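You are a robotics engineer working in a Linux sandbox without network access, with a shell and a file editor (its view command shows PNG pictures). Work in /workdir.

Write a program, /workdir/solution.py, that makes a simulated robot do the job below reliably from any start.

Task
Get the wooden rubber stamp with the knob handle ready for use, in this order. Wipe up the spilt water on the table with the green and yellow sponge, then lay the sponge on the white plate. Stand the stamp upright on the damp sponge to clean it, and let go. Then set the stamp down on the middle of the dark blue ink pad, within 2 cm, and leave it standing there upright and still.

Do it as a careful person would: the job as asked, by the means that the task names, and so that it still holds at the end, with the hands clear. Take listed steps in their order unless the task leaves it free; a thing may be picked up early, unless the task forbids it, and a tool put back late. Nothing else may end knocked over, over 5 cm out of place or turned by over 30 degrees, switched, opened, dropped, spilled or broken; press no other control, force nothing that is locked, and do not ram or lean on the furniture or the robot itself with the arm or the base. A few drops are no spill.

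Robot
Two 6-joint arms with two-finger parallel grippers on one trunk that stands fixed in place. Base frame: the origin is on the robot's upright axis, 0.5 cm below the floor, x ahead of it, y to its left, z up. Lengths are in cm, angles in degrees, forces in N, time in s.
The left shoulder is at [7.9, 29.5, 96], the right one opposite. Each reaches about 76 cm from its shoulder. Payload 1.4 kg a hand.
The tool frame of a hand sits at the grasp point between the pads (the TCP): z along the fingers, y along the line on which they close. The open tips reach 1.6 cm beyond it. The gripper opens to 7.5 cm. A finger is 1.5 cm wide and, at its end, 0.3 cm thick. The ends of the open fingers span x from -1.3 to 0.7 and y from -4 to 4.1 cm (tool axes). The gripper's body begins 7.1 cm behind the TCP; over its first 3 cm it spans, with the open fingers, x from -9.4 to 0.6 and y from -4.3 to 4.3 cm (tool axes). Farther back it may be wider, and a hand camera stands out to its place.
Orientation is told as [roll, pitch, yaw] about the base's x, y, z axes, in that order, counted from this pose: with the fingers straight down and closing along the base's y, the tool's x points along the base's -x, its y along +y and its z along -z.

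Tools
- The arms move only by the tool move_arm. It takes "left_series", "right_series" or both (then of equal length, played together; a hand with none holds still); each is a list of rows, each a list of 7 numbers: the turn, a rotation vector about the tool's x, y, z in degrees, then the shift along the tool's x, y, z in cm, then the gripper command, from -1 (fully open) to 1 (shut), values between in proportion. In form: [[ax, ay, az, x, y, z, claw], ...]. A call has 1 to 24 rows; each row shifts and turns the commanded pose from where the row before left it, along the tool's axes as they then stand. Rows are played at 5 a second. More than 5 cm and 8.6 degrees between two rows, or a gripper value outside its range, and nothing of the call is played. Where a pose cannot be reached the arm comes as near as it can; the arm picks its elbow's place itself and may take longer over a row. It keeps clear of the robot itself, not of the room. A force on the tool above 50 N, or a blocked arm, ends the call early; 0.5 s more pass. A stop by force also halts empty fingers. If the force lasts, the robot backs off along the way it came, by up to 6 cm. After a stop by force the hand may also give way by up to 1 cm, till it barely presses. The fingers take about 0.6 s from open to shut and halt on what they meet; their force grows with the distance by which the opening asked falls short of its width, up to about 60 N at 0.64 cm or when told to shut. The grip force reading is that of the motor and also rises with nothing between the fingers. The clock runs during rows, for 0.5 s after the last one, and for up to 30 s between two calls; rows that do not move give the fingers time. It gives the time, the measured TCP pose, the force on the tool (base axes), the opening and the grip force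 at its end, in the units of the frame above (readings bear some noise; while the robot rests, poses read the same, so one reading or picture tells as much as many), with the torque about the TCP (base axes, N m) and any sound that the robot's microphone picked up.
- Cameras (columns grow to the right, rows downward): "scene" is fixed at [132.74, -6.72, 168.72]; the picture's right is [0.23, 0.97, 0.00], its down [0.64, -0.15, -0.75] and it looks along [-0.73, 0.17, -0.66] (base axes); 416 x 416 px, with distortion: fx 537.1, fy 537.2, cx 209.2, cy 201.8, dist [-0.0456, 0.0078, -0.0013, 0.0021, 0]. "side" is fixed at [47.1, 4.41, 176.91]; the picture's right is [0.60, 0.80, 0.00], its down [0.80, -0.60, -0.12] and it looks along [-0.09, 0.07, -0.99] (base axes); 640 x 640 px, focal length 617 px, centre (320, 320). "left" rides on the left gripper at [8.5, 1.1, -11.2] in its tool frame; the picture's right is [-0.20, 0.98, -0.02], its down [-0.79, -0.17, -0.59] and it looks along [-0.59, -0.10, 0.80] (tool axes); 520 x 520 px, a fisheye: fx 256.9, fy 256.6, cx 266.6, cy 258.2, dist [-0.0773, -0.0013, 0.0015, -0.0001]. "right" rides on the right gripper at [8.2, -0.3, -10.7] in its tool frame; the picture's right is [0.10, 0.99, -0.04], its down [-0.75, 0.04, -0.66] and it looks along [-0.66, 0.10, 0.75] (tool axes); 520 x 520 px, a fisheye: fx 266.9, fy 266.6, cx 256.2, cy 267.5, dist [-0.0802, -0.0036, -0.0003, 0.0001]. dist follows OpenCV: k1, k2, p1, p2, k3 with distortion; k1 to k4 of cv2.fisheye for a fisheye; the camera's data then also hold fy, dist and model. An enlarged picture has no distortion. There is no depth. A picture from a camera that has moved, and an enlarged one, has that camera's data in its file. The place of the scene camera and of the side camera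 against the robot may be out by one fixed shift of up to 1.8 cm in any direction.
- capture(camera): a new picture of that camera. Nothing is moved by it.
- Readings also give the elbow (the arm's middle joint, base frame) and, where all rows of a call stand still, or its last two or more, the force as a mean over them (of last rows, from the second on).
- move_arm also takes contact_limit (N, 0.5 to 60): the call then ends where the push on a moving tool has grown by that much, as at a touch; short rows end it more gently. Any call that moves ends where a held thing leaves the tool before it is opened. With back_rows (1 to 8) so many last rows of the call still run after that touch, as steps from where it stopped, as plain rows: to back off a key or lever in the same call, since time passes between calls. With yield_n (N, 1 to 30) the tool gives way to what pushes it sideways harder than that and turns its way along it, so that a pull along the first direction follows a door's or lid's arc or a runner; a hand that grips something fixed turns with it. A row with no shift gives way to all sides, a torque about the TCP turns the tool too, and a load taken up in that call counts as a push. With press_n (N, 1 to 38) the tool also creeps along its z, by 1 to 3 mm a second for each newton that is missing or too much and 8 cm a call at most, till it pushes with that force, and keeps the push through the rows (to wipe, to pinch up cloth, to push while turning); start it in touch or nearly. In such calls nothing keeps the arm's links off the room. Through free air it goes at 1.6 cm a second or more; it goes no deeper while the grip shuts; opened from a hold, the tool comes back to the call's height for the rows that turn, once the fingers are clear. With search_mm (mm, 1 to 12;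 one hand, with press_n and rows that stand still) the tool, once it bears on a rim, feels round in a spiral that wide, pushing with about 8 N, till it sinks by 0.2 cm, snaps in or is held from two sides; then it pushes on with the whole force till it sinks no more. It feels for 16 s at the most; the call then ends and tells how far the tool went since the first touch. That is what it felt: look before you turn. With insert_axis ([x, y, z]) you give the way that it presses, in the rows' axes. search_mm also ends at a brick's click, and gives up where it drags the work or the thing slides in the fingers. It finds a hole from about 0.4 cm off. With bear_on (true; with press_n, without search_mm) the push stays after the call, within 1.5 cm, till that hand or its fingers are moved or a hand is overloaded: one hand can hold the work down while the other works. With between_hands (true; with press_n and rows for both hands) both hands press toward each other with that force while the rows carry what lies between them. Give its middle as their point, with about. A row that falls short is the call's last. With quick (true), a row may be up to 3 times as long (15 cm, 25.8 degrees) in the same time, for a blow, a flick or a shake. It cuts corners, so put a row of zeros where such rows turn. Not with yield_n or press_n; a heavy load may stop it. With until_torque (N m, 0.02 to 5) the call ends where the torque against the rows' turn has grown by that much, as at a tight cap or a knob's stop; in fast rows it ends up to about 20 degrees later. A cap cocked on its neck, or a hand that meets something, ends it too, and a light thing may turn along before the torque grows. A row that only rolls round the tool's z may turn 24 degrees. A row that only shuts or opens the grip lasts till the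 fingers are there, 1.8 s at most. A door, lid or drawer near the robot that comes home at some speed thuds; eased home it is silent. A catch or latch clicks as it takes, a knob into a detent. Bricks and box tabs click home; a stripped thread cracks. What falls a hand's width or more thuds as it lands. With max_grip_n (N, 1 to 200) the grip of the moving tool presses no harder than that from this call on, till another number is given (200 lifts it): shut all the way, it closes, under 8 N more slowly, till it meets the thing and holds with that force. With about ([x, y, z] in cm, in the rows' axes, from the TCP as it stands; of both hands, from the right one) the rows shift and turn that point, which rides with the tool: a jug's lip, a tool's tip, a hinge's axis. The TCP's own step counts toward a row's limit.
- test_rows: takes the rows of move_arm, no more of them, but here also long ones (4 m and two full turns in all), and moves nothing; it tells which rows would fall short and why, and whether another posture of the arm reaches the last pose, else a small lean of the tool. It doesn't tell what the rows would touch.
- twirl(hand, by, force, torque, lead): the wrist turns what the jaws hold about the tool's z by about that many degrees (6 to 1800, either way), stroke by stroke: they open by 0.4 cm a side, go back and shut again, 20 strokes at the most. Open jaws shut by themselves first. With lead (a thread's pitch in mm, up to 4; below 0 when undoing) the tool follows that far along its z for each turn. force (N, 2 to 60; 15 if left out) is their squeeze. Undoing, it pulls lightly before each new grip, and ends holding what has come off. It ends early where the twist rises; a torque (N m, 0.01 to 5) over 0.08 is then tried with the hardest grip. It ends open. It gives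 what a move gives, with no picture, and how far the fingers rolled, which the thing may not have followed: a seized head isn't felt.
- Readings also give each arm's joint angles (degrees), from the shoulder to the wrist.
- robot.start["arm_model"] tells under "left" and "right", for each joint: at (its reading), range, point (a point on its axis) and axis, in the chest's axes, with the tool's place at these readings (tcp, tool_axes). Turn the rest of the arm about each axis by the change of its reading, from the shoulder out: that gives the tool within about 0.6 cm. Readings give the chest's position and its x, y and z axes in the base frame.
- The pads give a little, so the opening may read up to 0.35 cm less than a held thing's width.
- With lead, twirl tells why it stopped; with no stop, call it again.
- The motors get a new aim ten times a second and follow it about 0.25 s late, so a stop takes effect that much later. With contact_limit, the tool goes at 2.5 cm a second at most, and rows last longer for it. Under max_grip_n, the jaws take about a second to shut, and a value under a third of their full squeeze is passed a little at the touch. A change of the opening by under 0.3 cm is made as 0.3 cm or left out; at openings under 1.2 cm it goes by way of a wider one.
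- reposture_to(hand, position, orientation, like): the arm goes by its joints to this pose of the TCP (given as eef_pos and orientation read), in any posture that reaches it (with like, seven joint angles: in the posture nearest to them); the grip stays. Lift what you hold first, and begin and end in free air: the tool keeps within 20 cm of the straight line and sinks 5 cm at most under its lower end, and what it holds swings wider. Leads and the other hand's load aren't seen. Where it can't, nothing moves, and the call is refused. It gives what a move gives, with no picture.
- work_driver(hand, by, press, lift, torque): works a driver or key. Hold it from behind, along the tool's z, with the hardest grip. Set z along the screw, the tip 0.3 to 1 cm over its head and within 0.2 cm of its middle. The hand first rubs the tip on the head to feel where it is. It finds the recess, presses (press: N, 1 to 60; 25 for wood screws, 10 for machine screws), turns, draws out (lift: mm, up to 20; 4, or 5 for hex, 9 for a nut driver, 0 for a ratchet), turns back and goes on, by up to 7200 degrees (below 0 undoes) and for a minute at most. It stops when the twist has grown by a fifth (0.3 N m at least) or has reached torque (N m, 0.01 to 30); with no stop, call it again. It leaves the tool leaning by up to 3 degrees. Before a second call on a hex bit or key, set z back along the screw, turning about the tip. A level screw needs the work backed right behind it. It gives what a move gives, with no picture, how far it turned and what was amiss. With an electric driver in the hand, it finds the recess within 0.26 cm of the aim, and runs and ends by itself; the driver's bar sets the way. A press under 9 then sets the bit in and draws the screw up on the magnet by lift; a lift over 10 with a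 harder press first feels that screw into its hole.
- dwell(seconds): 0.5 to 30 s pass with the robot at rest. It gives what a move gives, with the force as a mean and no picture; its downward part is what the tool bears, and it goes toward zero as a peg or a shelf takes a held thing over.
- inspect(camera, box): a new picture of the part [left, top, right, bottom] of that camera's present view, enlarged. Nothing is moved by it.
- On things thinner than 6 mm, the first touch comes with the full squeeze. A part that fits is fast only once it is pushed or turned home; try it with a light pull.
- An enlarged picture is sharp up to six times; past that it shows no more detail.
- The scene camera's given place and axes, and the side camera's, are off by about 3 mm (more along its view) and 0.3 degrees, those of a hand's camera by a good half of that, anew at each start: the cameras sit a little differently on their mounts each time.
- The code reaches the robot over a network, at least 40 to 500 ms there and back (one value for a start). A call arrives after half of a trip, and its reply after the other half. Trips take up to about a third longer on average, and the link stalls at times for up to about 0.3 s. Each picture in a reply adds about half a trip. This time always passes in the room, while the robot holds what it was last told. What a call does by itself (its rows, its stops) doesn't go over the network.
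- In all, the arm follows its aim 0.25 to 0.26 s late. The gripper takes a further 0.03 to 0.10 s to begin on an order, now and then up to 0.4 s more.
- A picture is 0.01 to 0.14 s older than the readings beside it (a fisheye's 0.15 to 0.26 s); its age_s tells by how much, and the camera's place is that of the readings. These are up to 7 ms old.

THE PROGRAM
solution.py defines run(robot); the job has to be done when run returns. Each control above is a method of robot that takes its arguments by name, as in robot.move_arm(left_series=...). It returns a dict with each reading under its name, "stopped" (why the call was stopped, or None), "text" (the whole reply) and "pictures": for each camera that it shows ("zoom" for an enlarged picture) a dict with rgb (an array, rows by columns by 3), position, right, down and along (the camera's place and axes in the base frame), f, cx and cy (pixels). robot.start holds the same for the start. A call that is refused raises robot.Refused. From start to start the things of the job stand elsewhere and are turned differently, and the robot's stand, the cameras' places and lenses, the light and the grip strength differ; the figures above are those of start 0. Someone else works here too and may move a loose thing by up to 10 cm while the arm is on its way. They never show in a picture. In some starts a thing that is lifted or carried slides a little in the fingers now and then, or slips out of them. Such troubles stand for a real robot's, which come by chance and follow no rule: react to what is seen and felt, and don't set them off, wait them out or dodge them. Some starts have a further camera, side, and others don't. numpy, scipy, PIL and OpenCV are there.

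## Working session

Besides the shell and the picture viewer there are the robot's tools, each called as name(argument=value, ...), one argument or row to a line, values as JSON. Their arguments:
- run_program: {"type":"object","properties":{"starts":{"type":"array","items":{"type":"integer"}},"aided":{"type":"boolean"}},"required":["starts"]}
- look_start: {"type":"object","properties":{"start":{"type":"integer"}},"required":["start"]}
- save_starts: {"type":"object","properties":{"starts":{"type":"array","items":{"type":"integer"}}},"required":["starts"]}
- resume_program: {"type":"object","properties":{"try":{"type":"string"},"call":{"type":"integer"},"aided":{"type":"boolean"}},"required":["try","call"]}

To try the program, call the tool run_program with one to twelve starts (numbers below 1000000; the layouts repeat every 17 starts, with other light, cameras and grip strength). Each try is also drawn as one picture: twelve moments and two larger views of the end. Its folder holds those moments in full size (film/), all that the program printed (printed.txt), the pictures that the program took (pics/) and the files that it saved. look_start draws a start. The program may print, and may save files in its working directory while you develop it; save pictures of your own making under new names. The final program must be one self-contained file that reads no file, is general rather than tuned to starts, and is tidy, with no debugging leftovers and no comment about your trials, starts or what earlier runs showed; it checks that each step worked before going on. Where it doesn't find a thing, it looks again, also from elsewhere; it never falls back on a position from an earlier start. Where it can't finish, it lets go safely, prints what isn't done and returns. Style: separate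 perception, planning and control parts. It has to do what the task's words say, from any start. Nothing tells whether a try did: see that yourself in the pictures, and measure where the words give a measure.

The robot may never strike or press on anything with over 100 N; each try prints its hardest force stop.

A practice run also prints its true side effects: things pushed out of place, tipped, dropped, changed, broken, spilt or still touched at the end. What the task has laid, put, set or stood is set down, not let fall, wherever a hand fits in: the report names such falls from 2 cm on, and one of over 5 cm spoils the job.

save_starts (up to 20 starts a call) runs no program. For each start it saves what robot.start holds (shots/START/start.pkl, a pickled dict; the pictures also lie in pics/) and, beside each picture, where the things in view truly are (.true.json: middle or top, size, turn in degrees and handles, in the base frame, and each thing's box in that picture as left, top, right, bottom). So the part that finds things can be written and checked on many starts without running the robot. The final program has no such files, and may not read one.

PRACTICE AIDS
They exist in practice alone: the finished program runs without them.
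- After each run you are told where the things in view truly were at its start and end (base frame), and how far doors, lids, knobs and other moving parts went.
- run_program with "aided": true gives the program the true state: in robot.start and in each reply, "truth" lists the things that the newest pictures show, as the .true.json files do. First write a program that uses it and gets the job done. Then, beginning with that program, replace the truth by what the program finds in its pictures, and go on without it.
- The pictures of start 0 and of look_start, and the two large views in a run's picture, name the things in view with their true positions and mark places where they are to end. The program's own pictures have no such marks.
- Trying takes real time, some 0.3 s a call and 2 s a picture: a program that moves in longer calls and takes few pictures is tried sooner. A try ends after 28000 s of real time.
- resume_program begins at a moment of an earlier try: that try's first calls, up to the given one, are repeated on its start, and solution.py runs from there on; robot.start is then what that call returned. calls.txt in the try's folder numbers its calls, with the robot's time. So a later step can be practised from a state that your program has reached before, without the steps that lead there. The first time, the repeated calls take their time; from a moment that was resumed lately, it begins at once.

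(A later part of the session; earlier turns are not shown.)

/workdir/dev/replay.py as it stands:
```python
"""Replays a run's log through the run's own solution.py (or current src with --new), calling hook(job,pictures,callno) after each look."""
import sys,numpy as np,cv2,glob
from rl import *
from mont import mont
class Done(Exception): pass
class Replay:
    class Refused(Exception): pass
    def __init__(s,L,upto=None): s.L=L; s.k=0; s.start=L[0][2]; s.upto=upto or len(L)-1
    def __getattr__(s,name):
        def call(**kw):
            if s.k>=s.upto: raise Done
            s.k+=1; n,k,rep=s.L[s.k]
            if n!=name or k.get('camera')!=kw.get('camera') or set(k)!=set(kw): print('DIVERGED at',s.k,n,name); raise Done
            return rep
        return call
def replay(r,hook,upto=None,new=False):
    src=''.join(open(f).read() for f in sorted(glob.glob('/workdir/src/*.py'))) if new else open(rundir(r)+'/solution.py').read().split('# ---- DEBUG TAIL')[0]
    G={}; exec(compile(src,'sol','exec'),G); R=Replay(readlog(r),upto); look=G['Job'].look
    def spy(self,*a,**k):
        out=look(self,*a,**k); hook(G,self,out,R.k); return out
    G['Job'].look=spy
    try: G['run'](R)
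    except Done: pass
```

View /workdir/runs/019_start421/film.png

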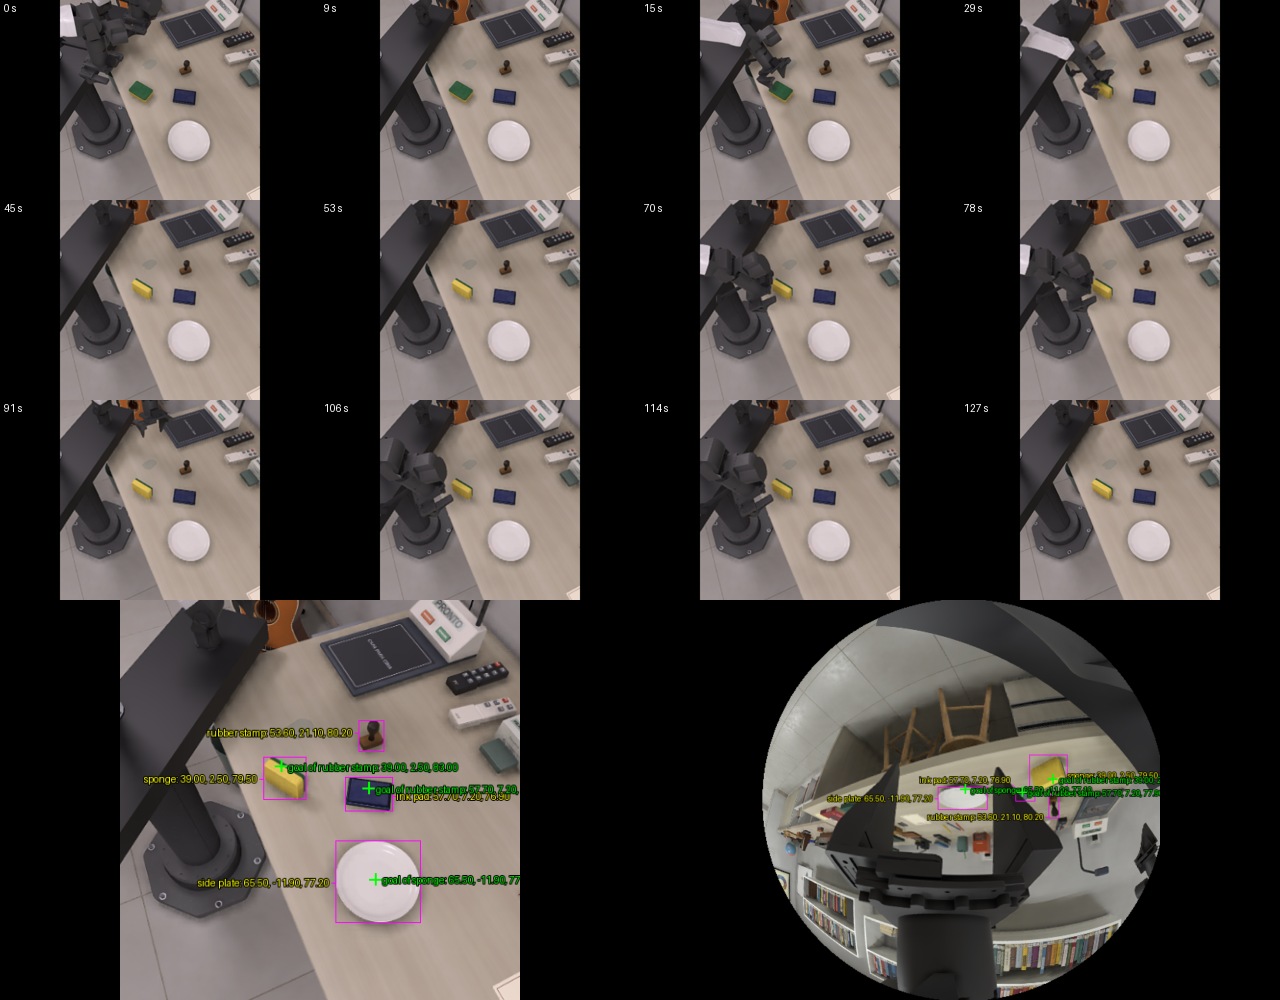

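```bash
cd /workdir/runs/019_start421 && ls . film && cut -c1-220 calls.txt && ls pics | tr '\n' ' '
```

```text
.:
calls.txt
film
film.png
pics
printed.txt
solution.py

film:
00_0s.png
01_9s.png
02_15s.png
03_29s.png
04_45s.png
05_53s.png
06_70s.png
07_78s.png
08_91s.png
09_106s.png
10_114s.png
11_127s.png
1 0.1 s capture
2 0.2 s capture
3 0.3 s capture
4 0.4 s capture
5 0.9 s inspect
6 1.0 s inspect
7 1.1 s inspect
8 1.2 s inspect
9 1.3 s inspect
10 1.5 s inspect
11 1.6 s inspect
12 1.7 s inspect
13 2.8 s test_rows
14 5.3 s move_arm
15 5.5 s test_rows
16 8.6 s move_arm
17 8.6 s capture
18 8.7 s capture
19 8.9 s capture
20 9.0 s capture
21 11.4 s test_rows
22 15.4 s move_arm
23 15.4 s capture
24 15.6 s inspect
25 15.7 s capture
26 15.8 s inspect
27 15.9 s capture
28 18.2 s move_arm
29 18.3 s capture
30 18.4 s inspect
31 18.5 s capture
32 18.6 s inspect
33 18.7 s capture
34 20.6 s move_arm
35 22.2 s move_arm
36 23.6 s move_arm
37 24.8 s move_arm
38 26.0 s move_arm
39 27.1 s move_arm
40 28.3 s move_arm
41 29.3 s move_arm
42 31.3 s move_arm
43 32.4 s dwell
44 34.2 s move_arm
45 36.4 s move_arm
46 36.4 s capture
47 36.5 s capture
48 36.6 s capture
49 36.8 s capture
50 41.1 s test_rows
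51 45.2 s move_arm
52 45.3 s capture
53 45.4 s inspect
54 45.5 s capture
55 45.6 s inspect
56 45.8 s capture
57 45.9 s capture
58 53.2 s test_rows
59 56.5 s move_arm
60 56.6 s capture
61 56.7 s inspect
62 56.9 s capture
63 57.0 s inspect
64 57.1 s capture
65 57.2 s capture
66 63.1 s test_rows
67 66.5 s move_arm
68 66.7 s test_rows
69 69.7 s move_arm
70 69.8 s capture
71 69.9 s inspect
72 70.0 s capture
73 70.2 s inspect
74 70.3 s capture
75 70.4 s capture
76 77.8 s test_rows
77 80.7 s move_arm
78 81.0 s test_rows
79 83.6 s move_arm
80 83.6 s capture
81 83.7 s inspect
82 83.8 s capture
83 84.0 s inspect
84 84.1 s capture
85 84.2 s capture
86 91.2 s test_rows
87 93.6 s move_arm
88 93.7 s capture
89 93.8 s inspect
90 93.9 s capture
91 94.0 s inspect
92 94.1 s capture
93 94.2 s capture
94 100.8 s test_rows
95 103.4 s move_arm
96 103.5 s test_rows
97 106.1 s move_arm
98 106.2 s capture
99 106.3 s inspect
100 106.4 s capture
101 106.5 s inspect
102 106.7 s capture
103 106.8 s capture
104 113.8 s test_rows
105 116.2 s move_arm
106 116.2 s capture
107 116.3 s inspect
108 116.4 s capture
109 116.6 s inspect
110 116.7 s capture
111 116.8 s capture
112 124.1 s test_rows
113 126.7 s move_arm
000_left.json 000_left.png 000_right.json 000_right.png 000_scene.json 000_scene.png 000_side.json 000_side.png 001_scene.json 001_scene.png 002_right.json 002_right.png 003_left.json 003_left.png 004_side.json 004_side.png 005_zoom.json 005_zoom.png 006_zoom.json 006_zoom.png 007_zoom.json 007_zoom.png 008_zoom.json 008_zoom.png 009_zoom.json 009_zoom.png 010_zoom.json 010_zoom.png 011_zoom.json 011_zoom.png 012_zoom.json 012_zoom.png 018_scene.json 018_scene.png 019_side.json 019_side.png 020_left.json 020_left.png 021_right.json 021_right.png 025_scene.json 025_scene.png 026_zoom.json 026_zoom.png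 027_side.json 027_side.png 028_zoom.json 028_zoom.png 029_right.json 029_right.png 031_scene.json 031_scene.png 032_zoom.json 032_zoom.png 033_side.json 033_side.png 034_zoom.json 034_zoom.png 035_right.json 035_right.png 051_scene.json 051_scene.png 052_side.json 052_side.png 053_left.json 053_left.png 054_right.json 054_right.png 058_scene.json 058_scene.png 059_zoom.json 059_zoom.png 060_side.json 060_side.png 061_zoom.json 061_zoom.png 062_left.json 062_left.png 063_right.json 063_right.png 067_scene.json 067_scene.png 068_zoom.json 068_zoom.png 069_side.json 069_side.png 070_zoom.json 070_zoom.png 071_left.json 071_left.png 072_right.json 072_right.png 079_scene.json 079_scene.png 080_zoom.json 080_zoom.png 081_side.json 081_side.png 082_zoom.json 082_zoom.png 083_left.json 083_left.png 084_right.json 084_right.png 091_scene.json 091_scene.png 092_zoom.json 092_zoom.png 093_side.json 093_side.png 094_zoom.json 094_zoom.png 095_left.json 095_left.png 096_right.json 096_right.png 100_scene.json 100_scene.png 101_zoom.json 101_zoom.png 102_side.json 102_side.png 103_zoom.json 103_zoom.png 104_left.json 104_left.png 105_right.json 105_right.png 112_scene.json 112_scene.png 113_zoom.json 113_zoom.png 114_side.json 114_side.png 115_zoom.json 115_zoom.png 116_left.json 116_left.png 117_right.json 117_right.png 121_scene.json 121_scene.png 122_zoom.json 122_zoom.png 123_side.json 123_side.png 124_zoom.json 124_zoom.png 125_left.json 125_left.png 126_right.json 126_right.png 
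```

```bash
cd /workdir && ls src dev && cat src/40_control.py
```

```text
dev:
cam.py
col.py
debug_tail.py
ed.py
grip.py
lib.py
m1.py
mont.py
ov.py
probe2.py
replay.py
rl.py
scan.py
sim.py
t1.py
t10.py
t11.py
t12.py
t13.py
t14.py
t15.py
t16.py
t17.py
t18.py
t19.py
t2.py
t20.py
t21.py
t22.py
t23.py
t24.py
t25.py
t26.py
t27.py
t28.py
t29.py
t3.py
t30.py
t31.py
t32.py
t4.py
t5.py
t6.py
t7.py
t8.py
t9.py

src:
00_head.py
10_geometry.py
12_shapes.py
13_kinematics.py
14_pictures.py
16_world.py
30_planning.py
40_control.py
# ----------------------------------------------------------------------------
# Control: one arm
# ----------------------------------------------------------------------------

MAX_ROWS = 24
GRIP_WIDTH = {"sponge": 5.0, "stamp": 0.0}


def claw(width):
    return 1 - 2 * width / OPEN


class Hand:
    """Moves one arm and its gripper to true poses."""

    def __init__(self, robot, world, arm):
        self.robot, self.world, self.arm = robot, world, arm
        self.planner = Planner(world, arm)
        self.aim, self.width = arm.read_pose, OPEN  # as last commanded

    @property
    def pose(self):
        return self.arm.hand.pose

    @property
    def lag(self):
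        """How far the tool has stayed above its command."""
        return self.arm.read_pose[2, 3] - self.aim[2, 3]

    @property
    def load(self):
        return next((t for t in self.world.things.values() if t.parent is self.arm.hand), None)

    @property
    def feels_load(self):
        return self.arm.opening > 0.8 and self.arm.squeeze > 1.5

    def aimed_angles(self):
        return self.arm.kinematics.solve(self.aim[None], 0)[0][0]

    def rows(self, aims):
        """The rows that lead from the present command through these."""
        steps = [inverse(a) @ b for a, b in zip([self.aim, *aims], aims)]
        return [[*turn_vector(step[:3, :3]), *step[:3, 3], claw(self.width)] for step in steps]

    def series(self, rows):
        return {f"{self.arm.side}_series": np.array(rows).tolist()}

    def send(self, rows):
        """Plays the rows; tells whether they ran to their end.

        A soft thing can be reported lost while the fingers still hold it, which is no mishap.
        """
        reply = self.robot.move_arm(**self.series(rows))
        self.world.take_readings(reply)
        for row in rows:
            self.aim = self.aim @ frame(row[3:6], turn(row[:3]))
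        short = "out of reach" in reply["text"] or gap(self.aim, self.arm.read_pose)[0] > 8
        if reply["stopped"] or short:
            self.aim = self.arm.read_pose
            if "left the tool" not in (reply["stopped"] or ""):
                raise Mishap(reply["stopped"] or f"the {self.arm.side} hand has fallen short")
        if self.load and self.width < OPEN and not self.feels_load:
            raise Mishap(f"the {self.load.name} has slipped")
        return not reply["stopped"]

    def play(self, angles):
        """Moves through these joint angles, one set to a row."""
        ahead = list(self.arm.kinematics.forward(angles)[0])
        while ahead:
            aims = [self.aim]
            for aim in ahead:
                aims += between(aims[-1], aim, 4.5, 8)
            rows = self.rows(aims[1:])
            if all(self.send(rows[k:k + MAX_ROWS]) for k in range(0, len(rows), MAX_ROWS)):
                return
            ahead = ahead[np.argmin([sum(gap(aim, self.aim)) for aim in ahead]) + 1:]

    def follow(self, path, pace):
        """Moves along the poses at up to pace cm a row; each call starts and ends gently."""
        path = [self.pose, *path]
        times = np.cumsum([0] + [max(gap(a, b) / np.array([pace, 2.8 * pace])) + 1e-6
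                                 for a, b in zip(path, path[1:])])
        angles = self.arm.solve(path)[0]
        fading = np.maximum(1 - times / min(times[-1], 2), 0)
        angles += np.outer(fading, self.aimed_angles() - angles[0])
        halts = np.linspace(0, times[-1], int(times[-1] / (MAX_ROWS - 4)) + 2)
        for begin, end in zip(halts, halts[1:]):
            ramp = np.minimum(np.arange(int(end - begin) + 3) + 1, 3)
            speed = np.minimum(ramp, ramp[::-1])
            marks = begin + (end - begin) * np.cumsum(speed) / speed.sum()
            self.play(np.column_stack([np.interp(marks, times, joint) for joint in angles.T]))

    def move(self, goal, pace=1.2):
        """Moves straight toward the goal, as far as the arm can."""
        path = np.array([self.pose] + between(self.pose, goal, 1, 3))
        spare = self.planner.spare(path)
        self.follow(path[np.minimum.accumulate(spare) >= min(0, spare[0])], pace)

    def travel(self, goal):
        """Takes the best route that the robot, too, finds within its reach."""
        sag = np.clip(-self.lag - 1, 0, 1) if self.load else 0
        for route in self.planner.routes(goal, self.load):
            path = frame(sag * UP) @ route
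            samples = path[np.linspace(0, len(path) - 1, MAX_ROWS + 1)[1:].astype(int)]
            aims = self.arm.kinematics.forward(self.arm.solve(samples)[0])[0]
            if "fall short" not in self.robot.test_rows(**self.series(self.rows(aims)))["text"]:
                self.follow(path, 1.8 if self.load else 2.8)
                return
        raise NoWay(f"the {self.arm.side} hand has no clear path")

    def creep(self, goal, tolerance=0.25):
        """Closes in on a goal nearby, making up for the joints' friction."""
        wanted = self.arm.solve([goal])[0][0]
        for _ in range(6):
            distance, swing = gap(self.pose, goal)
            if distance < tolerance and swing < 2.5:
                return
            if gap(self.aim, self.arm.read_pose)[0] > 2.5:
                break
            shares = np.linspace(0, 0.9, int(max(distance / 0.5, swing / 3)) + 3)[1:]
            self.play(self.aimed_angles() + np.outer(shares, wanted - self.arm.angles))
        if gap(self.pose, goal)[0] > 0.7:
            raise Mishap(f"the {self.arm.side} hand is held up")

    def raise_aim(self, height):
        count = int(abs(height)) + 2
        self.send([[0, 0, 0, *self.aim[2, :3] * height / count, claw(self.width)]] * count)

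    def lower(self, height):
        """Goes straight down till the load bears, as is expected with the tool at that height."""
        for _ in range(20):
            before = self.pose[2, 3]
            step = np.clip(before - height, 0.3, 0.8)
            self.raise_aim(-step)
            above, stalled = self.pose[2, 3] - height, before - self.pose[2, 3] < 0.4 * step
            if above < -0.5 or (stalled and (above < 0.3 and self.lag > 0.3 or self.lag > 1.5)):
                return

    def grip(self, width):
        """Brings the fingers slowly to that opening."""
        self.width = width
        for count in (7, 3, 3, 3, 3, 3):
            widths = np.linspace(np.clip(self.arm.opening, 0, OPEN), width, count)[1:]
            with suppress(Mishap):
                if self.send([[0] * 6 + [claw(w)] for w in widths]):
                    return
        raise Mishap(f"the {self.arm.side} fingers are held up")

    def park(self):
        rest = lookout(self.arm)
        if gap(self.pose, rest)[0] > 4:
            self.travel(rest)


# ----------------------------------------------------------------------------
# Control: the job
# ----------------------------------------------------------------------------

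TRIES = 10  # rounds that a step may take
LEEWAY = {"plate": 2.5, "sponge": 2.2, "pad": 1.4}  # how far from the middle a thing may rest
DRY_AREA, STAIN_AREA = 0.5, 6.0  # square cm


class Job:
    """The steps of the job. Each makes one try, and tells whether it has seen its work done."""

    def __init__(self, robot):
        self.robot = robot
        self.world = World(robot.start)
        self.plate, self.pad, self.sponge, self.stamp = self.world.things.values()
        self.hands = [Hand(robot, self.world, arm) for arm in self.world.arms.values()]
        self.planners = [hand.planner for hand in self.hands]
        self.puddle = self.water = np.zeros((0, 3))

    # Looking

    def capture(self, name):
        return self.world.picture(name, self.robot.capture(camera=name)["pictures"][name])

    def enlarge(self, name, picture, points):
        """Enlarged pictures round those of the points that the picture covers."""
        size, zooms = np.array(picture.rgb.shape[1::-1]), []
        for point in points:
            if picture.covers(picture.pixels(point)):
                half = min(12 * picture.density(point), size.min() / 2 - 1)
                pixel = np.clip(picture.pixels(point), half, size - 1 - half)
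                box = np.r_[pixel - half, pixel + half].astype(int).tolist()
                data = self.robot.inspect(camera=name, box=box)["pictures"]["zoom"]
                zooms.append(self.world.picture(name, data, picture.wood))
        return zooms

    def look(self, hands, *points):
        """Updates the world from the fixed cameras, enlarged at the points, and these hands'."""
        pictures = []
        for name in self.world.fixed:
            picture = self.capture(name)
            pictures += [picture] + self.enlarge(name, picture, points)
        pictures += [self.capture(hand.arm.side) for hand in hands]
        self.world.update(pictures)
        return pictures

    def views(self, *areas):
        """Looks from one place after another, for as long as the caller asks for more.

        The areas, which are arrays of points, get a closer look first.
        """
        middles = [area.mean(0) for area in areas]
        yield self.look(self.hands, *middles)
        for hand, area in product(sorted(self.hands, key=lambda hand: not hand.load), areas):
            with suppress(NoWay):
                hand.travel(hand.planner.viewpoint(area, hand.load))
                yield self.look(self.hands, *middles)
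                self.clear()
        for hand in self.hands:
            if hand.load:
                self.carry(hand, None)
                yield self.look(self.hands, *middles)
        for hand in self.hands:
            for heading, reach in () if hand.load else ((20, 34), (50, 25)):
                with suppress(NoWay):
                    hand.travel(lookout(hand.arm, heading, reach))
                    yield self.look(self.hands, *middles)
            self.clear()

    def find(self, *things):
        """Parks the empty hands and makes sure of where the things are."""
        self.clear()
        views = self.views(*(apply(t.pose, t.points) for t in things if not (t.sure or t.parent)))
        while missing := [t.name for t in things if not (t.sure or t.parent)]:
            if next(views, None) is None:
                raise Trouble(f"I can't find the {' or the '.join(missing)}")
        self.clear()

    def watch(self, hand):
        """Looks how the load sits in the hand."""
        self.look([hand], hand.load.centre)
        if not hand.load.sure:
            raise Mishap(f"I can't see how the {hand.load.name} sits in the fingers")

    # Handling

    def clear(self):
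        for hand in self.hands:
            if not hand.load:
                hand.park()

    def take(self, thing, support, work=(0, 0)):
        """Gives the hand that holds the thing, picking it up first if need be.

        work tells, for each hand and grip, the cost of what is to be done on the way.
        """
        for hand in self.hands:
            if hand.load is thing:
                return hand
            if hand.load:
                self.put_aside(hand)
        stops, planned = Stops(self.planners, thing, support), thing.pose
        plans = [(*hand.planner.grasp(thing, stops, costs), hand)
                 for hand, costs in zip(self.hands, work)]
        cost, grip, hand = min(plans, key=lambda plan: plan[0])
        if not np.isfinite(cost):
            raise Mishap(f"no hand can take the {thing.name} to its place")
        for go, distance in ((hand.travel, 7), (hand.move, 3.2)):
            go(backed_off(thing.pose @ grip, distance))
            self.look([hand], thing.centre)
            shift, swing = gap(thing.pose, planned)
            if not thing.sure or shift > 1.5 or swing > 15:
                raise Mishap(f"the {thing.name} isn't where it was")
        if thing.fallen:
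            hand.grip(NARROW)
        for distance, tolerance in ((2.8, 0.25), (1.2, 0.35), (0, 0.22)):
            hand.creep(backed_off(thing.pose @ grip, distance), tolerance)
        hand.grip(GRIP_WIDTH[thing.name])
        self.world.hold(thing, hand.arm, inverse(hand.pose) @ thing.pose)
        if not hand.feels_load:
            raise Mishap(f"the fingers have missed the {thing.name}")
        self.lift(hand)
        self.watch(hand)
        return hand

    def lift(self, hand):
        """Raises the load clear of what it stood on."""
        thing = hand.load
        for _ in range(3):
            ground = self.world.ground(thing.name, apply(thing.pose, thing.points))
            lack = ground + HOVER + droop(thing) - thing.lowest
            if lack < 1:
                return
            hand.raise_aim(lack + max(hand.lag + 1, 0))

    def carry(self, hand, support):
        """Brings the load over its next stop; gives that, and whether it is on the support."""
        thing, grip = hand.load, inverse(hand.load.local)
        stops = Stops(self.planners, thing, support)
        (cost,) = hand.planner.placing(thing, grip[None], stops)
        if not np.isfinite(cost.min()):
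            self.put_aside(hand, here=support is None)
            raise Mishap(f"the {thing.name} can't be brought on as it was held")
        goal = stops.poses[cost.argmin()]
        hand.travel(shifted(goal @ grip, (HOVER + droop(thing)) * UP))
        return goal, cost.argmin() < stops.on_support

    def set_down(self, hand, support):
        """Sets the load down on the support, or on the table on its way there."""
        thing = hand.load
        goal, arrived = self.carry(hand, support)
        before = support.top if arrived else None
        self.watch(hand)
        if arrived:
            if not support.sure or np.linalg.norm(support.top - before) > 1.5:
                raise Mishap(f"the {support.name} isn't where it was")
            goal = shifted(goal, support.top - before)
        if gap(thing.pose, goal)[1] > 12:
            raise Mishap(f"the {thing.name} has turned in the fingers")
        tool = goal @ inverse(thing.local)
        hand.move(shifted(tool, 1.2 * UP))
        hand.creep(shifted(tool, 0.8 * UP), 0.35)
        hand.lower(tool[2, 3])
        self.watch(hand)
        if arrived and not (support.sure and thing.rests_on(support.top, LEEWAY[support.name])):
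            raise Mishap(f"the {thing.name} doesn't sit well on the {support.name}")
        self.let_go(hand)
        hand.park()

    def put_aside(self, hand, here=False):
        """Sets the load down on a free part of the table, or else by feel right where it is."""
        with suppress(Mishap):
            if not here:
                self.set_down(hand, None)
        if hand.load:
            hand.lower(self.world.table + 2.2)
            self.let_go(hand)

    def let_go(self, hand):
        """Opens the fingers and draws them clear."""
        if hand.feels_load and hand.lag > 0.8:
            hand.raise_aim(hand.lag - 0.3)
        if hand.load:
            hand.grip(OPEN)
            self.world.release(hand.load)
        if hand.pose[2, 3] < self.world.table + 16:
            hand.move(backed_off(hand.pose, 7))
        if hand.width < OPEN:
            hand.grip(OPEN)

    def recover(self):
        """Gets into the clear after a mishap, keeping what is still held, and looks round."""
        self.world.take_readings(self.robot.dwell(seconds=0.5))
        for hand in self.hands:
            if hand.load and hand.feels_load:
                self.lift(hand)
            else:
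                self.let_go(hand)
        self.look(self.hands, *(hand.load.centre for hand in self.hands if hand.load))
        for hand in self.hands:
            if hand.load and not hand.load.sure:
                self.put_aside(hand)

    def give_up(self):
        """Sets down what is held and parks the arms."""
        for hand in self.hands:
            with suppress(Trouble, self.robot.Refused):
                if hand.load:
                    self.put_aside(hand)
            with suppress(Trouble, self.robot.Refused):
                self.let_go(hand)
                hand.park()

    # Steps

    def persist(self, step):
        """Repeats the step till it has worked."""
        mishap = None
        for _ in range(TRIES):
            try:
                if mishap:
                    self.recover()
                mishap = None
                if step():
                    return
            except Mishap as error:
                mishap = error
                print(f"Trying again: {mishap}")
        raise Trouble(mishap or "it didn't work out in several tries")

    def take_bearings(self):
        """Measures the table's height and the hands' true poses before anything moves."""
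        world = self.world
        pictures = {name: self.capture(name) for name in world.cameras}
        for thing, name in product(world.things.values(), world.fixed):
            if not thing.known:
                world.search(thing, [pictures[name]], WORK_AREA)
        if not world.standing():
            self.clear()
            return False
        places, fixed = [thing.centre for thing in world.standing()], []
        for name in world.fixed:
            fixed += [pictures[name]] + self.enlarge(name, pictures[name], places)
        world.calibrate(fixed)
        world.update(list(pictures.values()))
        return True

    def survey(self):
        """Finds all the things and the water, with the arms out of the way."""
        self.clear()
        for pictures in self.views():
            self.puddle = self.water = self.world.map_table(pictures)
            if len(self.puddle) and all(thing.sure for thing in self.world.things.values()):
                return True
        missing = [thing.name for thing in self.world.things.values() if not thing.sure]
        raise Trouble(f"I can't find the {' or the '.join(missing) or 'water'}")

    def wipe(self):
        """Rubs the sponge to and fro over the water, takes it away and looks at the table."""
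        self.find(self.sponge, self.plate)
        grips, _ = grasps(self.sponge, stances(self.sponge)[0])
        work = np.array([[planner.stroke(self.sponge, grip, self.water)[0] for grip in grips]
                         for planner in self.planners])
        if not np.isfinite(work.min()):
            self.make_room()
            return False
        hand = self.take(self.sponge, self.plate, np.minimum(work, work.min() + 3 * RELAY_COST))
        cost, stroke = hand.planner.stroke(self.sponge, inverse(self.sponge.local), self.water)
        if not np.isfinite(cost):
            self.set_down(hand, None)
            return False
        hand.travel(shifted(stroke[0] @ inverse(self.sponge.local), HOVER * UP))
        self.watch(hand)
        if gap(self.sponge.pose, stroke[0])[1] > 12:
            raise Mishap("the sponge has turned in the fingers")
        for goal in hand.planner.zigzag(self.sponge, inverse(self.sponge.local), stroke):
            hand.move(pressing(hand.arm, goal), 1.0)
        self.lift(hand)
        self.watch(hand)
        self.carry(hand, self.plate)
        return self.table_is_dry()

    def make_room(self):
        """Sets the stamp aside, if it is what keeps the sponge from the water."""
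        if np.linalg.norm(self.stamp.place - self.water.mean(0)) > 20:
            raise Mishap("no hand can get the sponge to the water")
        self.find(self.stamp)
        self.put_aside(self.take(self.stamp, None))

    def table_is_dry(self):
        """Looks for water that is left. A small mark that outlasts a wipe of its own is a stain."""
        shown = np.zeros(len(self.puddle), bool)
        for pictures in self.views(self.puddle):
            left, in_view = self.world.water_left(pictures, self.puddle)
            shown |= in_view
            unchanged = self.water is not self.puddle and len(left) > len(self.water) / 2
            if len(left) * DROP_SIZE ** 2 > (STAIN_AREA if unchanged else DRY_AREA):
                self.water = left
                return False
            if shown.mean() > 0.95:
                break
        if shown.mean() < 0.5:
            raise Trouble("I can't see whether the table is dry")
        return True

    def bring(self, thing, support):
        """Takes the thing a stop farther, unless it is seen resting on the support by itself."""
        self.find(thing, support)
        if thing.parent is None and thing.rests_on(support.top, LEEWAY[support.name]):
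            return True
        self.set_down(self.take(thing, support), support)
        return False

    def check(self):
        """Sees that everything still holds a moment later, with the hands clear."""
        self.robot.dwell(seconds=1)
        self.look(self.hands, self.stamp.centre)
        return self.bring(self.sponge, self.plate) and self.bring(self.stamp, self.pad)


def run(robot):
    """Does the job step by step; where a step fails, lets go safely and tells what is left."""
    job = Job(robot)
    steps = {
        "measure the table": job.take_bearings,
        "find the things and the water": job.survey,
        "wipe up the water": job.wipe,
        "lay the sponge on the plate": lambda: job.bring(job.sponge, job.plate),
        "stand the stamp on the sponge": lambda: job.bring(job.stamp, job.sponge),
        "stand the stamp on the ink pad": lambda: job.bring(job.stamp, job.pad),
        "check the result": job.check,
    }
    for index, step in enumerate(steps.values()):
        try:
            job.persist(step)
        except (Trouble, robot.Refused) as trouble:
            job.give_up()
            print(f"Stopped: {trouble}. Not done: {', '.join(list(steps)[index:])}.")
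            return
    print("Done: the table is dry, the sponge is on the plate and the stamp stands on the ink pad.")
```

```bash
cd /workdir/runs/019_start421 && python -c "
from PIL import Image
ims=[Image.open(p).convert('RGB').resize((520,520)) for p in ['pics/029_right.png','pics/035_right.png','pics/032_zoom.png','pics/034_zoom.png','pics/054_right.png']]
f=Image.open('film/03_29s.png').convert('RGB');print(f.size)
w,h=f.size
ims.append(f.crop((int(.25*w),int(.3*h),int(.55*w),int(.6*h))).resize((520,520),Image.LANCZOS))
M=Image.new('RGB',(1560,1040))
for i,m in enumerate(ims):M.paste(m,(i%3*520,i//3*520))
M.save('/tmp/m421.png')"; cd /workdir; cat dev/debug_tail.py; cat dev/ed.py; cat dev/rl.py; cat dev/ov.py; cat dev/scan.py
```

```text
(640, 400)


# ---- DEBUG TAIL (development only) ----
import pickle, time, traceback, sys
np.set_printoptions(precision=2, suppress=True, linewidth=200)
_DROPTEST=False
_NAMES={'sponge':'sponge','plate':'side plate','pad':'ink pad','stamp':'rubber stamp'}
class _Spy:
    def __init__(s, robot):
        s.r=robot; s.Refused=robot.Refused; s.start=dict(robot.start); s.truth={}; s.clock=0
        NOSIDE=int(robot.start['pictures']['scene']['rgb'].sum())%2; print('NOSIDE',NOSIDE)
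        if NOSIDE: s.start['pictures']={k:v for k,v in s.start['pictures'].items() if k!='side'}
        s.log=[('start',{},s.strip(s.start))]
    def drop(s,kw):
        f=sys._getframe(2); hd=f.f_locals['self']; st=[]
        while f: st.append(f.f_code.co_name); f=f.f_back
        if not hd.load or 'travel' not in st: return
        if 'rng' not in s.__dict__:
            s.rng=np.random.default_rng(int(s.r.start['pictures']['scene']['rgb'].sum())); s.due={'sponge':s.rng.integers(2,60),'stamp':s.rng.integers(3,50)}
        rows=list(kw.values())[0]; n=hd.load.name; k=s.due[n]; s.due[n]-=len(rows)
        if 0<=k<len(rows):
            k=max(0,min(k,len(rows)-4)); print('DROPTEST',n,'row',k,'of',len(rows))
            for r in rows[k:k+3]: r[6]=claw(7.2 if n=='sponge' else 3.8)
    def strip(s,rep):
        for o in rep.get('truth') or []: s.truth[o['name']]=o
        d=dict(rep); d['pictures']={k:{a:b for a,b in v.items() if a!='rgb'} for k,v in (rep.get('pictures') or {}).items()}
        return d
    def __getattr__(s,name):
        def call(**kw):
            if name=='move_arm' and _DROPTEST: s.drop(kw)
            rep=getattr(s.r,name)(**kw); s.log.append((name,kw,s.strip(rep)))
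            if name=='move_arm':
                h='left' if 'left_series' in kw else 'right'
                f=sys._getframe(2); st=[]
                while f and f.f_code.co_name not in('run',): st.append(f.f_code.co_name); f=f.f_back
                hd=sys._getframe(1).f_locals['self']; aim=hd.aim
                for r in kw[h+'_series']: aim=aim@frame(r[3:6],turn(r[:3]))
                print(f"{len(s.log)-1} t{rep['clock']:.0f} {h[0]} {'>'.join(x for x in st[::-1] if x not in ('follow','persist','bring','play','<lambda>','_spy_look'))} n{len(kw[h+'_series'])} p{np.array(rep[h+'_eef_pos'])} e{np.array(rep[h+'_eef_pos'])-aim[:3,3]} T{180-tilt_of(aim):.0f} F{rep.get(h+'_mean force',rep[h+'_force'])} o{rep[h+'_opening']} g{rep[h+'_finger_force']}", rep['stopped'] or '', *[f'{k}:{v}' for k,v in rep.items() if 'sound' in k or 'hear' in k or 'reach' in k or 'leant' in k])
            if name=='test_rows' and 'short' in rep['text']: print('Trying TEST',rep['text'])
            return rep
        return call
_look=Job.look
def _spy_look(self,hands,*a,**k):
    t0=time.process_time(); out=_look(self,hands,*a,**k); W=self.world; tr=self.robot.truth
    def mid(t): return apply(t.pose,UP*t.points[:,2].max()/2*t.scale)
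    if tr and not hasattr(self,'_off'): self._off=np.median([mid(t)-tr[_NAMES[n]]['centre'] for n,t in W.things.items() if t.known and _NAMES[n] in tr],0); print('offset',self._off,'table',W.table-self._off[2],tr['ink pad']['foot_top_z'],np.array([t.scale for t in W.things.values()]))
    line=[]
    for n,t in W.things.items():
        if not t.known: line.append(n+' ???'); continue
        E=W.fit(out,[t],[],(0.3,)); s=f"{n[:3]}{'*' if t.parent else ''}{'' if t.sure else ' UNSEEN'} {agreement(E):.2f}"
        o=tr.get(_NAMES[n]); d=mid(t)-(self._off+o['centre'] if o else 0)
        last=getattr(t,'_last',None); t._last=mid(t)
        if t.parent or last is None or np.linalg.norm(last-mid(t))>0.3 or (o and np.linalg.norm(d)>0.3): s+=f" {d.round(1)} z{apply(t.pose,t.points)[:,2].min()-W.table:.1f} tilt {tilt_of(t.pose):.0f}/{o.get('tilt','') if o else ''}"
        line.append(s)
    print(f"   look {len(self.robot.log)-1}:",' | '.join(line),f'cpu {time.process_time()-t0:.1f}')
    return out
Job.look=_spy_look
def _fool(job,t,p):
    # belief error standing in for someone moving the thing while the arm is on its way
    if not _DROPTEST or t is None or t.parent: return
    if not hasattr(job,'_rng'): job._rng=np.random.default_rng(int(job.robot.r.start['pictures']['scene']['rgb'].sum())+1); job._done=set()
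    if t.name in job._done: return
    job._done.add(t.name); W=job.world
    if job._rng.random()>p: return
    rad=np.linalg.norm(t.points[:,:2],axis=1).max()
    for _ in range(200):
        d=turn([0,0,job._rng.uniform(0,360)])@[job._rng.uniform(2,10),0,0]; c=t.place+d
        if job.planners[0].room(c,t)>rad+2 and min(np.linalg.norm((c-a.kinematics.base)[:2]) for a in W.arms.values())<62 and c[0]>27:
            W.stand(t,level(c,yaw_of(t.pose)+job._rng.uniform(-30,30))); print('DROPTEST move',t.name,d); return
_take=Job.take; _sd=Job.set_down
def _spy_take(self,thing,*a): _fool(self,thing,.7); return _take(self,thing,*a)
def _spy_sd(self,hand,support): _fool(self,support,.7); return _sd(self,hand,support)
Job.take=_spy_take; Job.set_down=_spy_sd
_wl=World.water_left
def _spy_wl(self,p,w):
    o=_wl(self,p,w); print('   water left',len(o[0]),'shown',o[1].mean(),'puddle',w.mean(0),len(w)/4); return o
World.water_left=_spy_wl
_run=run
def run(robot):
    import contextlib
    with open('debug.txt','w') as f, contextlib.redirect_stdout(f):
        spy=_Spy(robot)
        try: _run(spy)
        except Exception: traceback.print_exc(file=sys.stdout)
        finally: pickle.dump(spy.log,open('log.pkl','wb'))
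    L=open('debug.txt').read().splitlines()
    print(*[l[:110] for l in L[:-1] if l.startswith(('Trying','NOSIDE'))],L[-1][:4 if L[-1].startswith('Done') else 110],sep=' | ')
def sub(f,a,b,n=1):
    import glob
    f=glob.glob(f'/workdir/src/*{f}*')[0] if '/' not in f else f
    s=open(f).read(); assert s.count(a)>=1,(f,a); assert n==0 or s.count(a)==n,(f,a,s.count(a)); open(f,'w').write(s.replace(a,b))
"""run log helpers: python3 dev/rl.py RUN cols size call call ... -> pics/m.png"""
import pickle,glob,sys,cv2,os
def rundir(r):
    a=str(r).split('_'); return glob.glob(f'/workdir/runs/{int(a[0]):03d}_start'+(a[1] if a[1:] else '*'))[0]
def readlog(r,rgb=True):
    d=rundir(r); L=pickle.load(open(d+'/log.pkl','rb'))
    files=sorted((f for f in glob.glob(d+'/pics/*.png') if not os.path.basename(f).startswith('000_')),key=lambda f:int(os.path.basename(f).split('_')[0]))
    for k,(n,kw,rep) in enumerate(L):
        for c,p in rep['pictures'].items():
            p['file']=f'{d}/pics/000_{c}.png' if k==0 else files.pop(0)
            assert p['file'].endswith(c+'.png')
            if rgb: p['rgb']=cv2.imread(p['file'])[:,:,::-1].copy()
    return L
if __name__=='__main__':
    from mont import mont
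    L=readlog(sys.argv[1],False); ims=[];lab=[]
    for a in sys.argv[4:]:
        for k in (range(int(a.split('-')[0]),int(a.split('-')[1])+1) if '-' in a else [int(a)]):
            for c,p in L[k][2]['pictures'].items(): ims.append(cv2.imread(p['file'])); lab.append(f'{k} {c}')
    mont(ims,'/workdir/pics/m.png',int(sys.argv[2]),int(sys.argv[3]),lab); print(len(ims),ims[0].shape)
"""python3 ov.py RUN look look.. : overlay of the model after those looks"""
import os,sys,io,contextlib
from replay import *
np.set_printoptions(precision=2,suppress=True,linewidth=200)
r=sys.argv[1]; ks=list(map(int,sys.argv[2:])); src=open(rundir(r)+'/solution.py').read()
G={}; exec(compile(src,'sol','exec'),G); L=readlog(r); R=Replay(L,max(ks)); upd=G['World'].update; ims=[];lab=[];out=[]
def spy(W,pics):
    before={s:a.hand.pose.copy() for s,a in W.arms.items()}
    upd(W,pics)
    for s,a in W.arms.items():
        g=G['gap'](before[s],a.hand.pose)
        if g[0]>0 and R.k>min(ks)-40: out.append(f'{R.k} {s} corr {a.hand.place-before[s][:3,3]} {g[1]:.1f} err {a.error}')
    if R.k in ks:
        for p in pics:
            if (os.environ.get("H") and not p.fisheye) or p.camera.parent is None and p.dist.any() or (p.camera.parent is None and p.rgb.shape[0]==640 and p.focal[0]<700): continue
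            im=cv2.resize(np.uint8(p.rgb[...,::-1]),None,fx=2,fy=2); s=''
            for t in W.things.values():
                e=G['Edges'](p,t,W.screens(p,t),.3); s+=f' {t.name[:3]}{e.matched()}/{e.expected}'
                for part in t.parts:
                    m,_=part.outline(G['apply'](G['inverse'](t.pose),p.eye),.15)
                    for q in p.pixels(G['apply'](t.pose,m*t.scale)):
                        if abs(q).max()<2000: cv2.circle(im,tuple(np.int32(q*2+1).tolist()),1,(0,255,0),-1)
            if p.fisheye: im=im[40:1000,40:1000]
            ims.append(im); lab.append(f'{R.k}{s}')
G['World'].update=spy
with contextlib.redirect_stdout(io.StringIO()):
    try: G['_run'](G['_Spy'](R))
    except Done: pass
print(*out,sep='\n'); mont(ims,'/workdir/pics/m'+os.environ.get("H","")+".png",min(3,len(ims)),480,lab)
import re,glob,sys,numpy as np
for f in sorted(glob.glob(f'/workdir/runs/{sys.argv[1]}*/debug.txt')):
    last={}; ev=[]; cpu=0; T=open(f).read()
    for l in T.splitlines():
        m=re.match(r'\s+look (\d+): (.*) cpu ([\d.]+)',l)
        if 'water left' in l: w=l.split(); ev.append(f'W{w[2]}/{float(w[4]):.2f}')
        if l.startswith('DROPTEST'): ev.append('DROP')
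        if '>grip' in l and 'take>' in l and (not ev or ev[-1]!='+'+l.split()[2]): ev.append('+'+l.split()[2])
        if 'let_go>grip' in l and ev[-1]!='-': ev.append('-')
        if not m: continue
        cpu+=float(m[3])
        for p in m[2].split(' | '):
            n=p[:3]; held='*' in p
            if 'UNSEEN' in p or '???' in p: ev.append(f'{n}{"*"*held}?{m[1]}')
            v=re.search(r'\[(.*?)\] z(\S+) tilt (\d+)',p)
            if v:
                x=np.array(v[1].split(),float)
                if n in last and not held and np.linalg.norm(x-last[n])>1: ev.append(f'{n}MOVED{np.linalg.norm(x-last[n]):.1f}@{m[1]}')
                if int(v[3])>7: ev.append(f'{n}{"*"*held}tilt{v[3]}@{m[1]}')
                last[n]=x
    print(f.split('/')[3],T[7],f'lookcpu {cpu:.0f} stops {T.count("left the tool")}',' '.join(ev))
```

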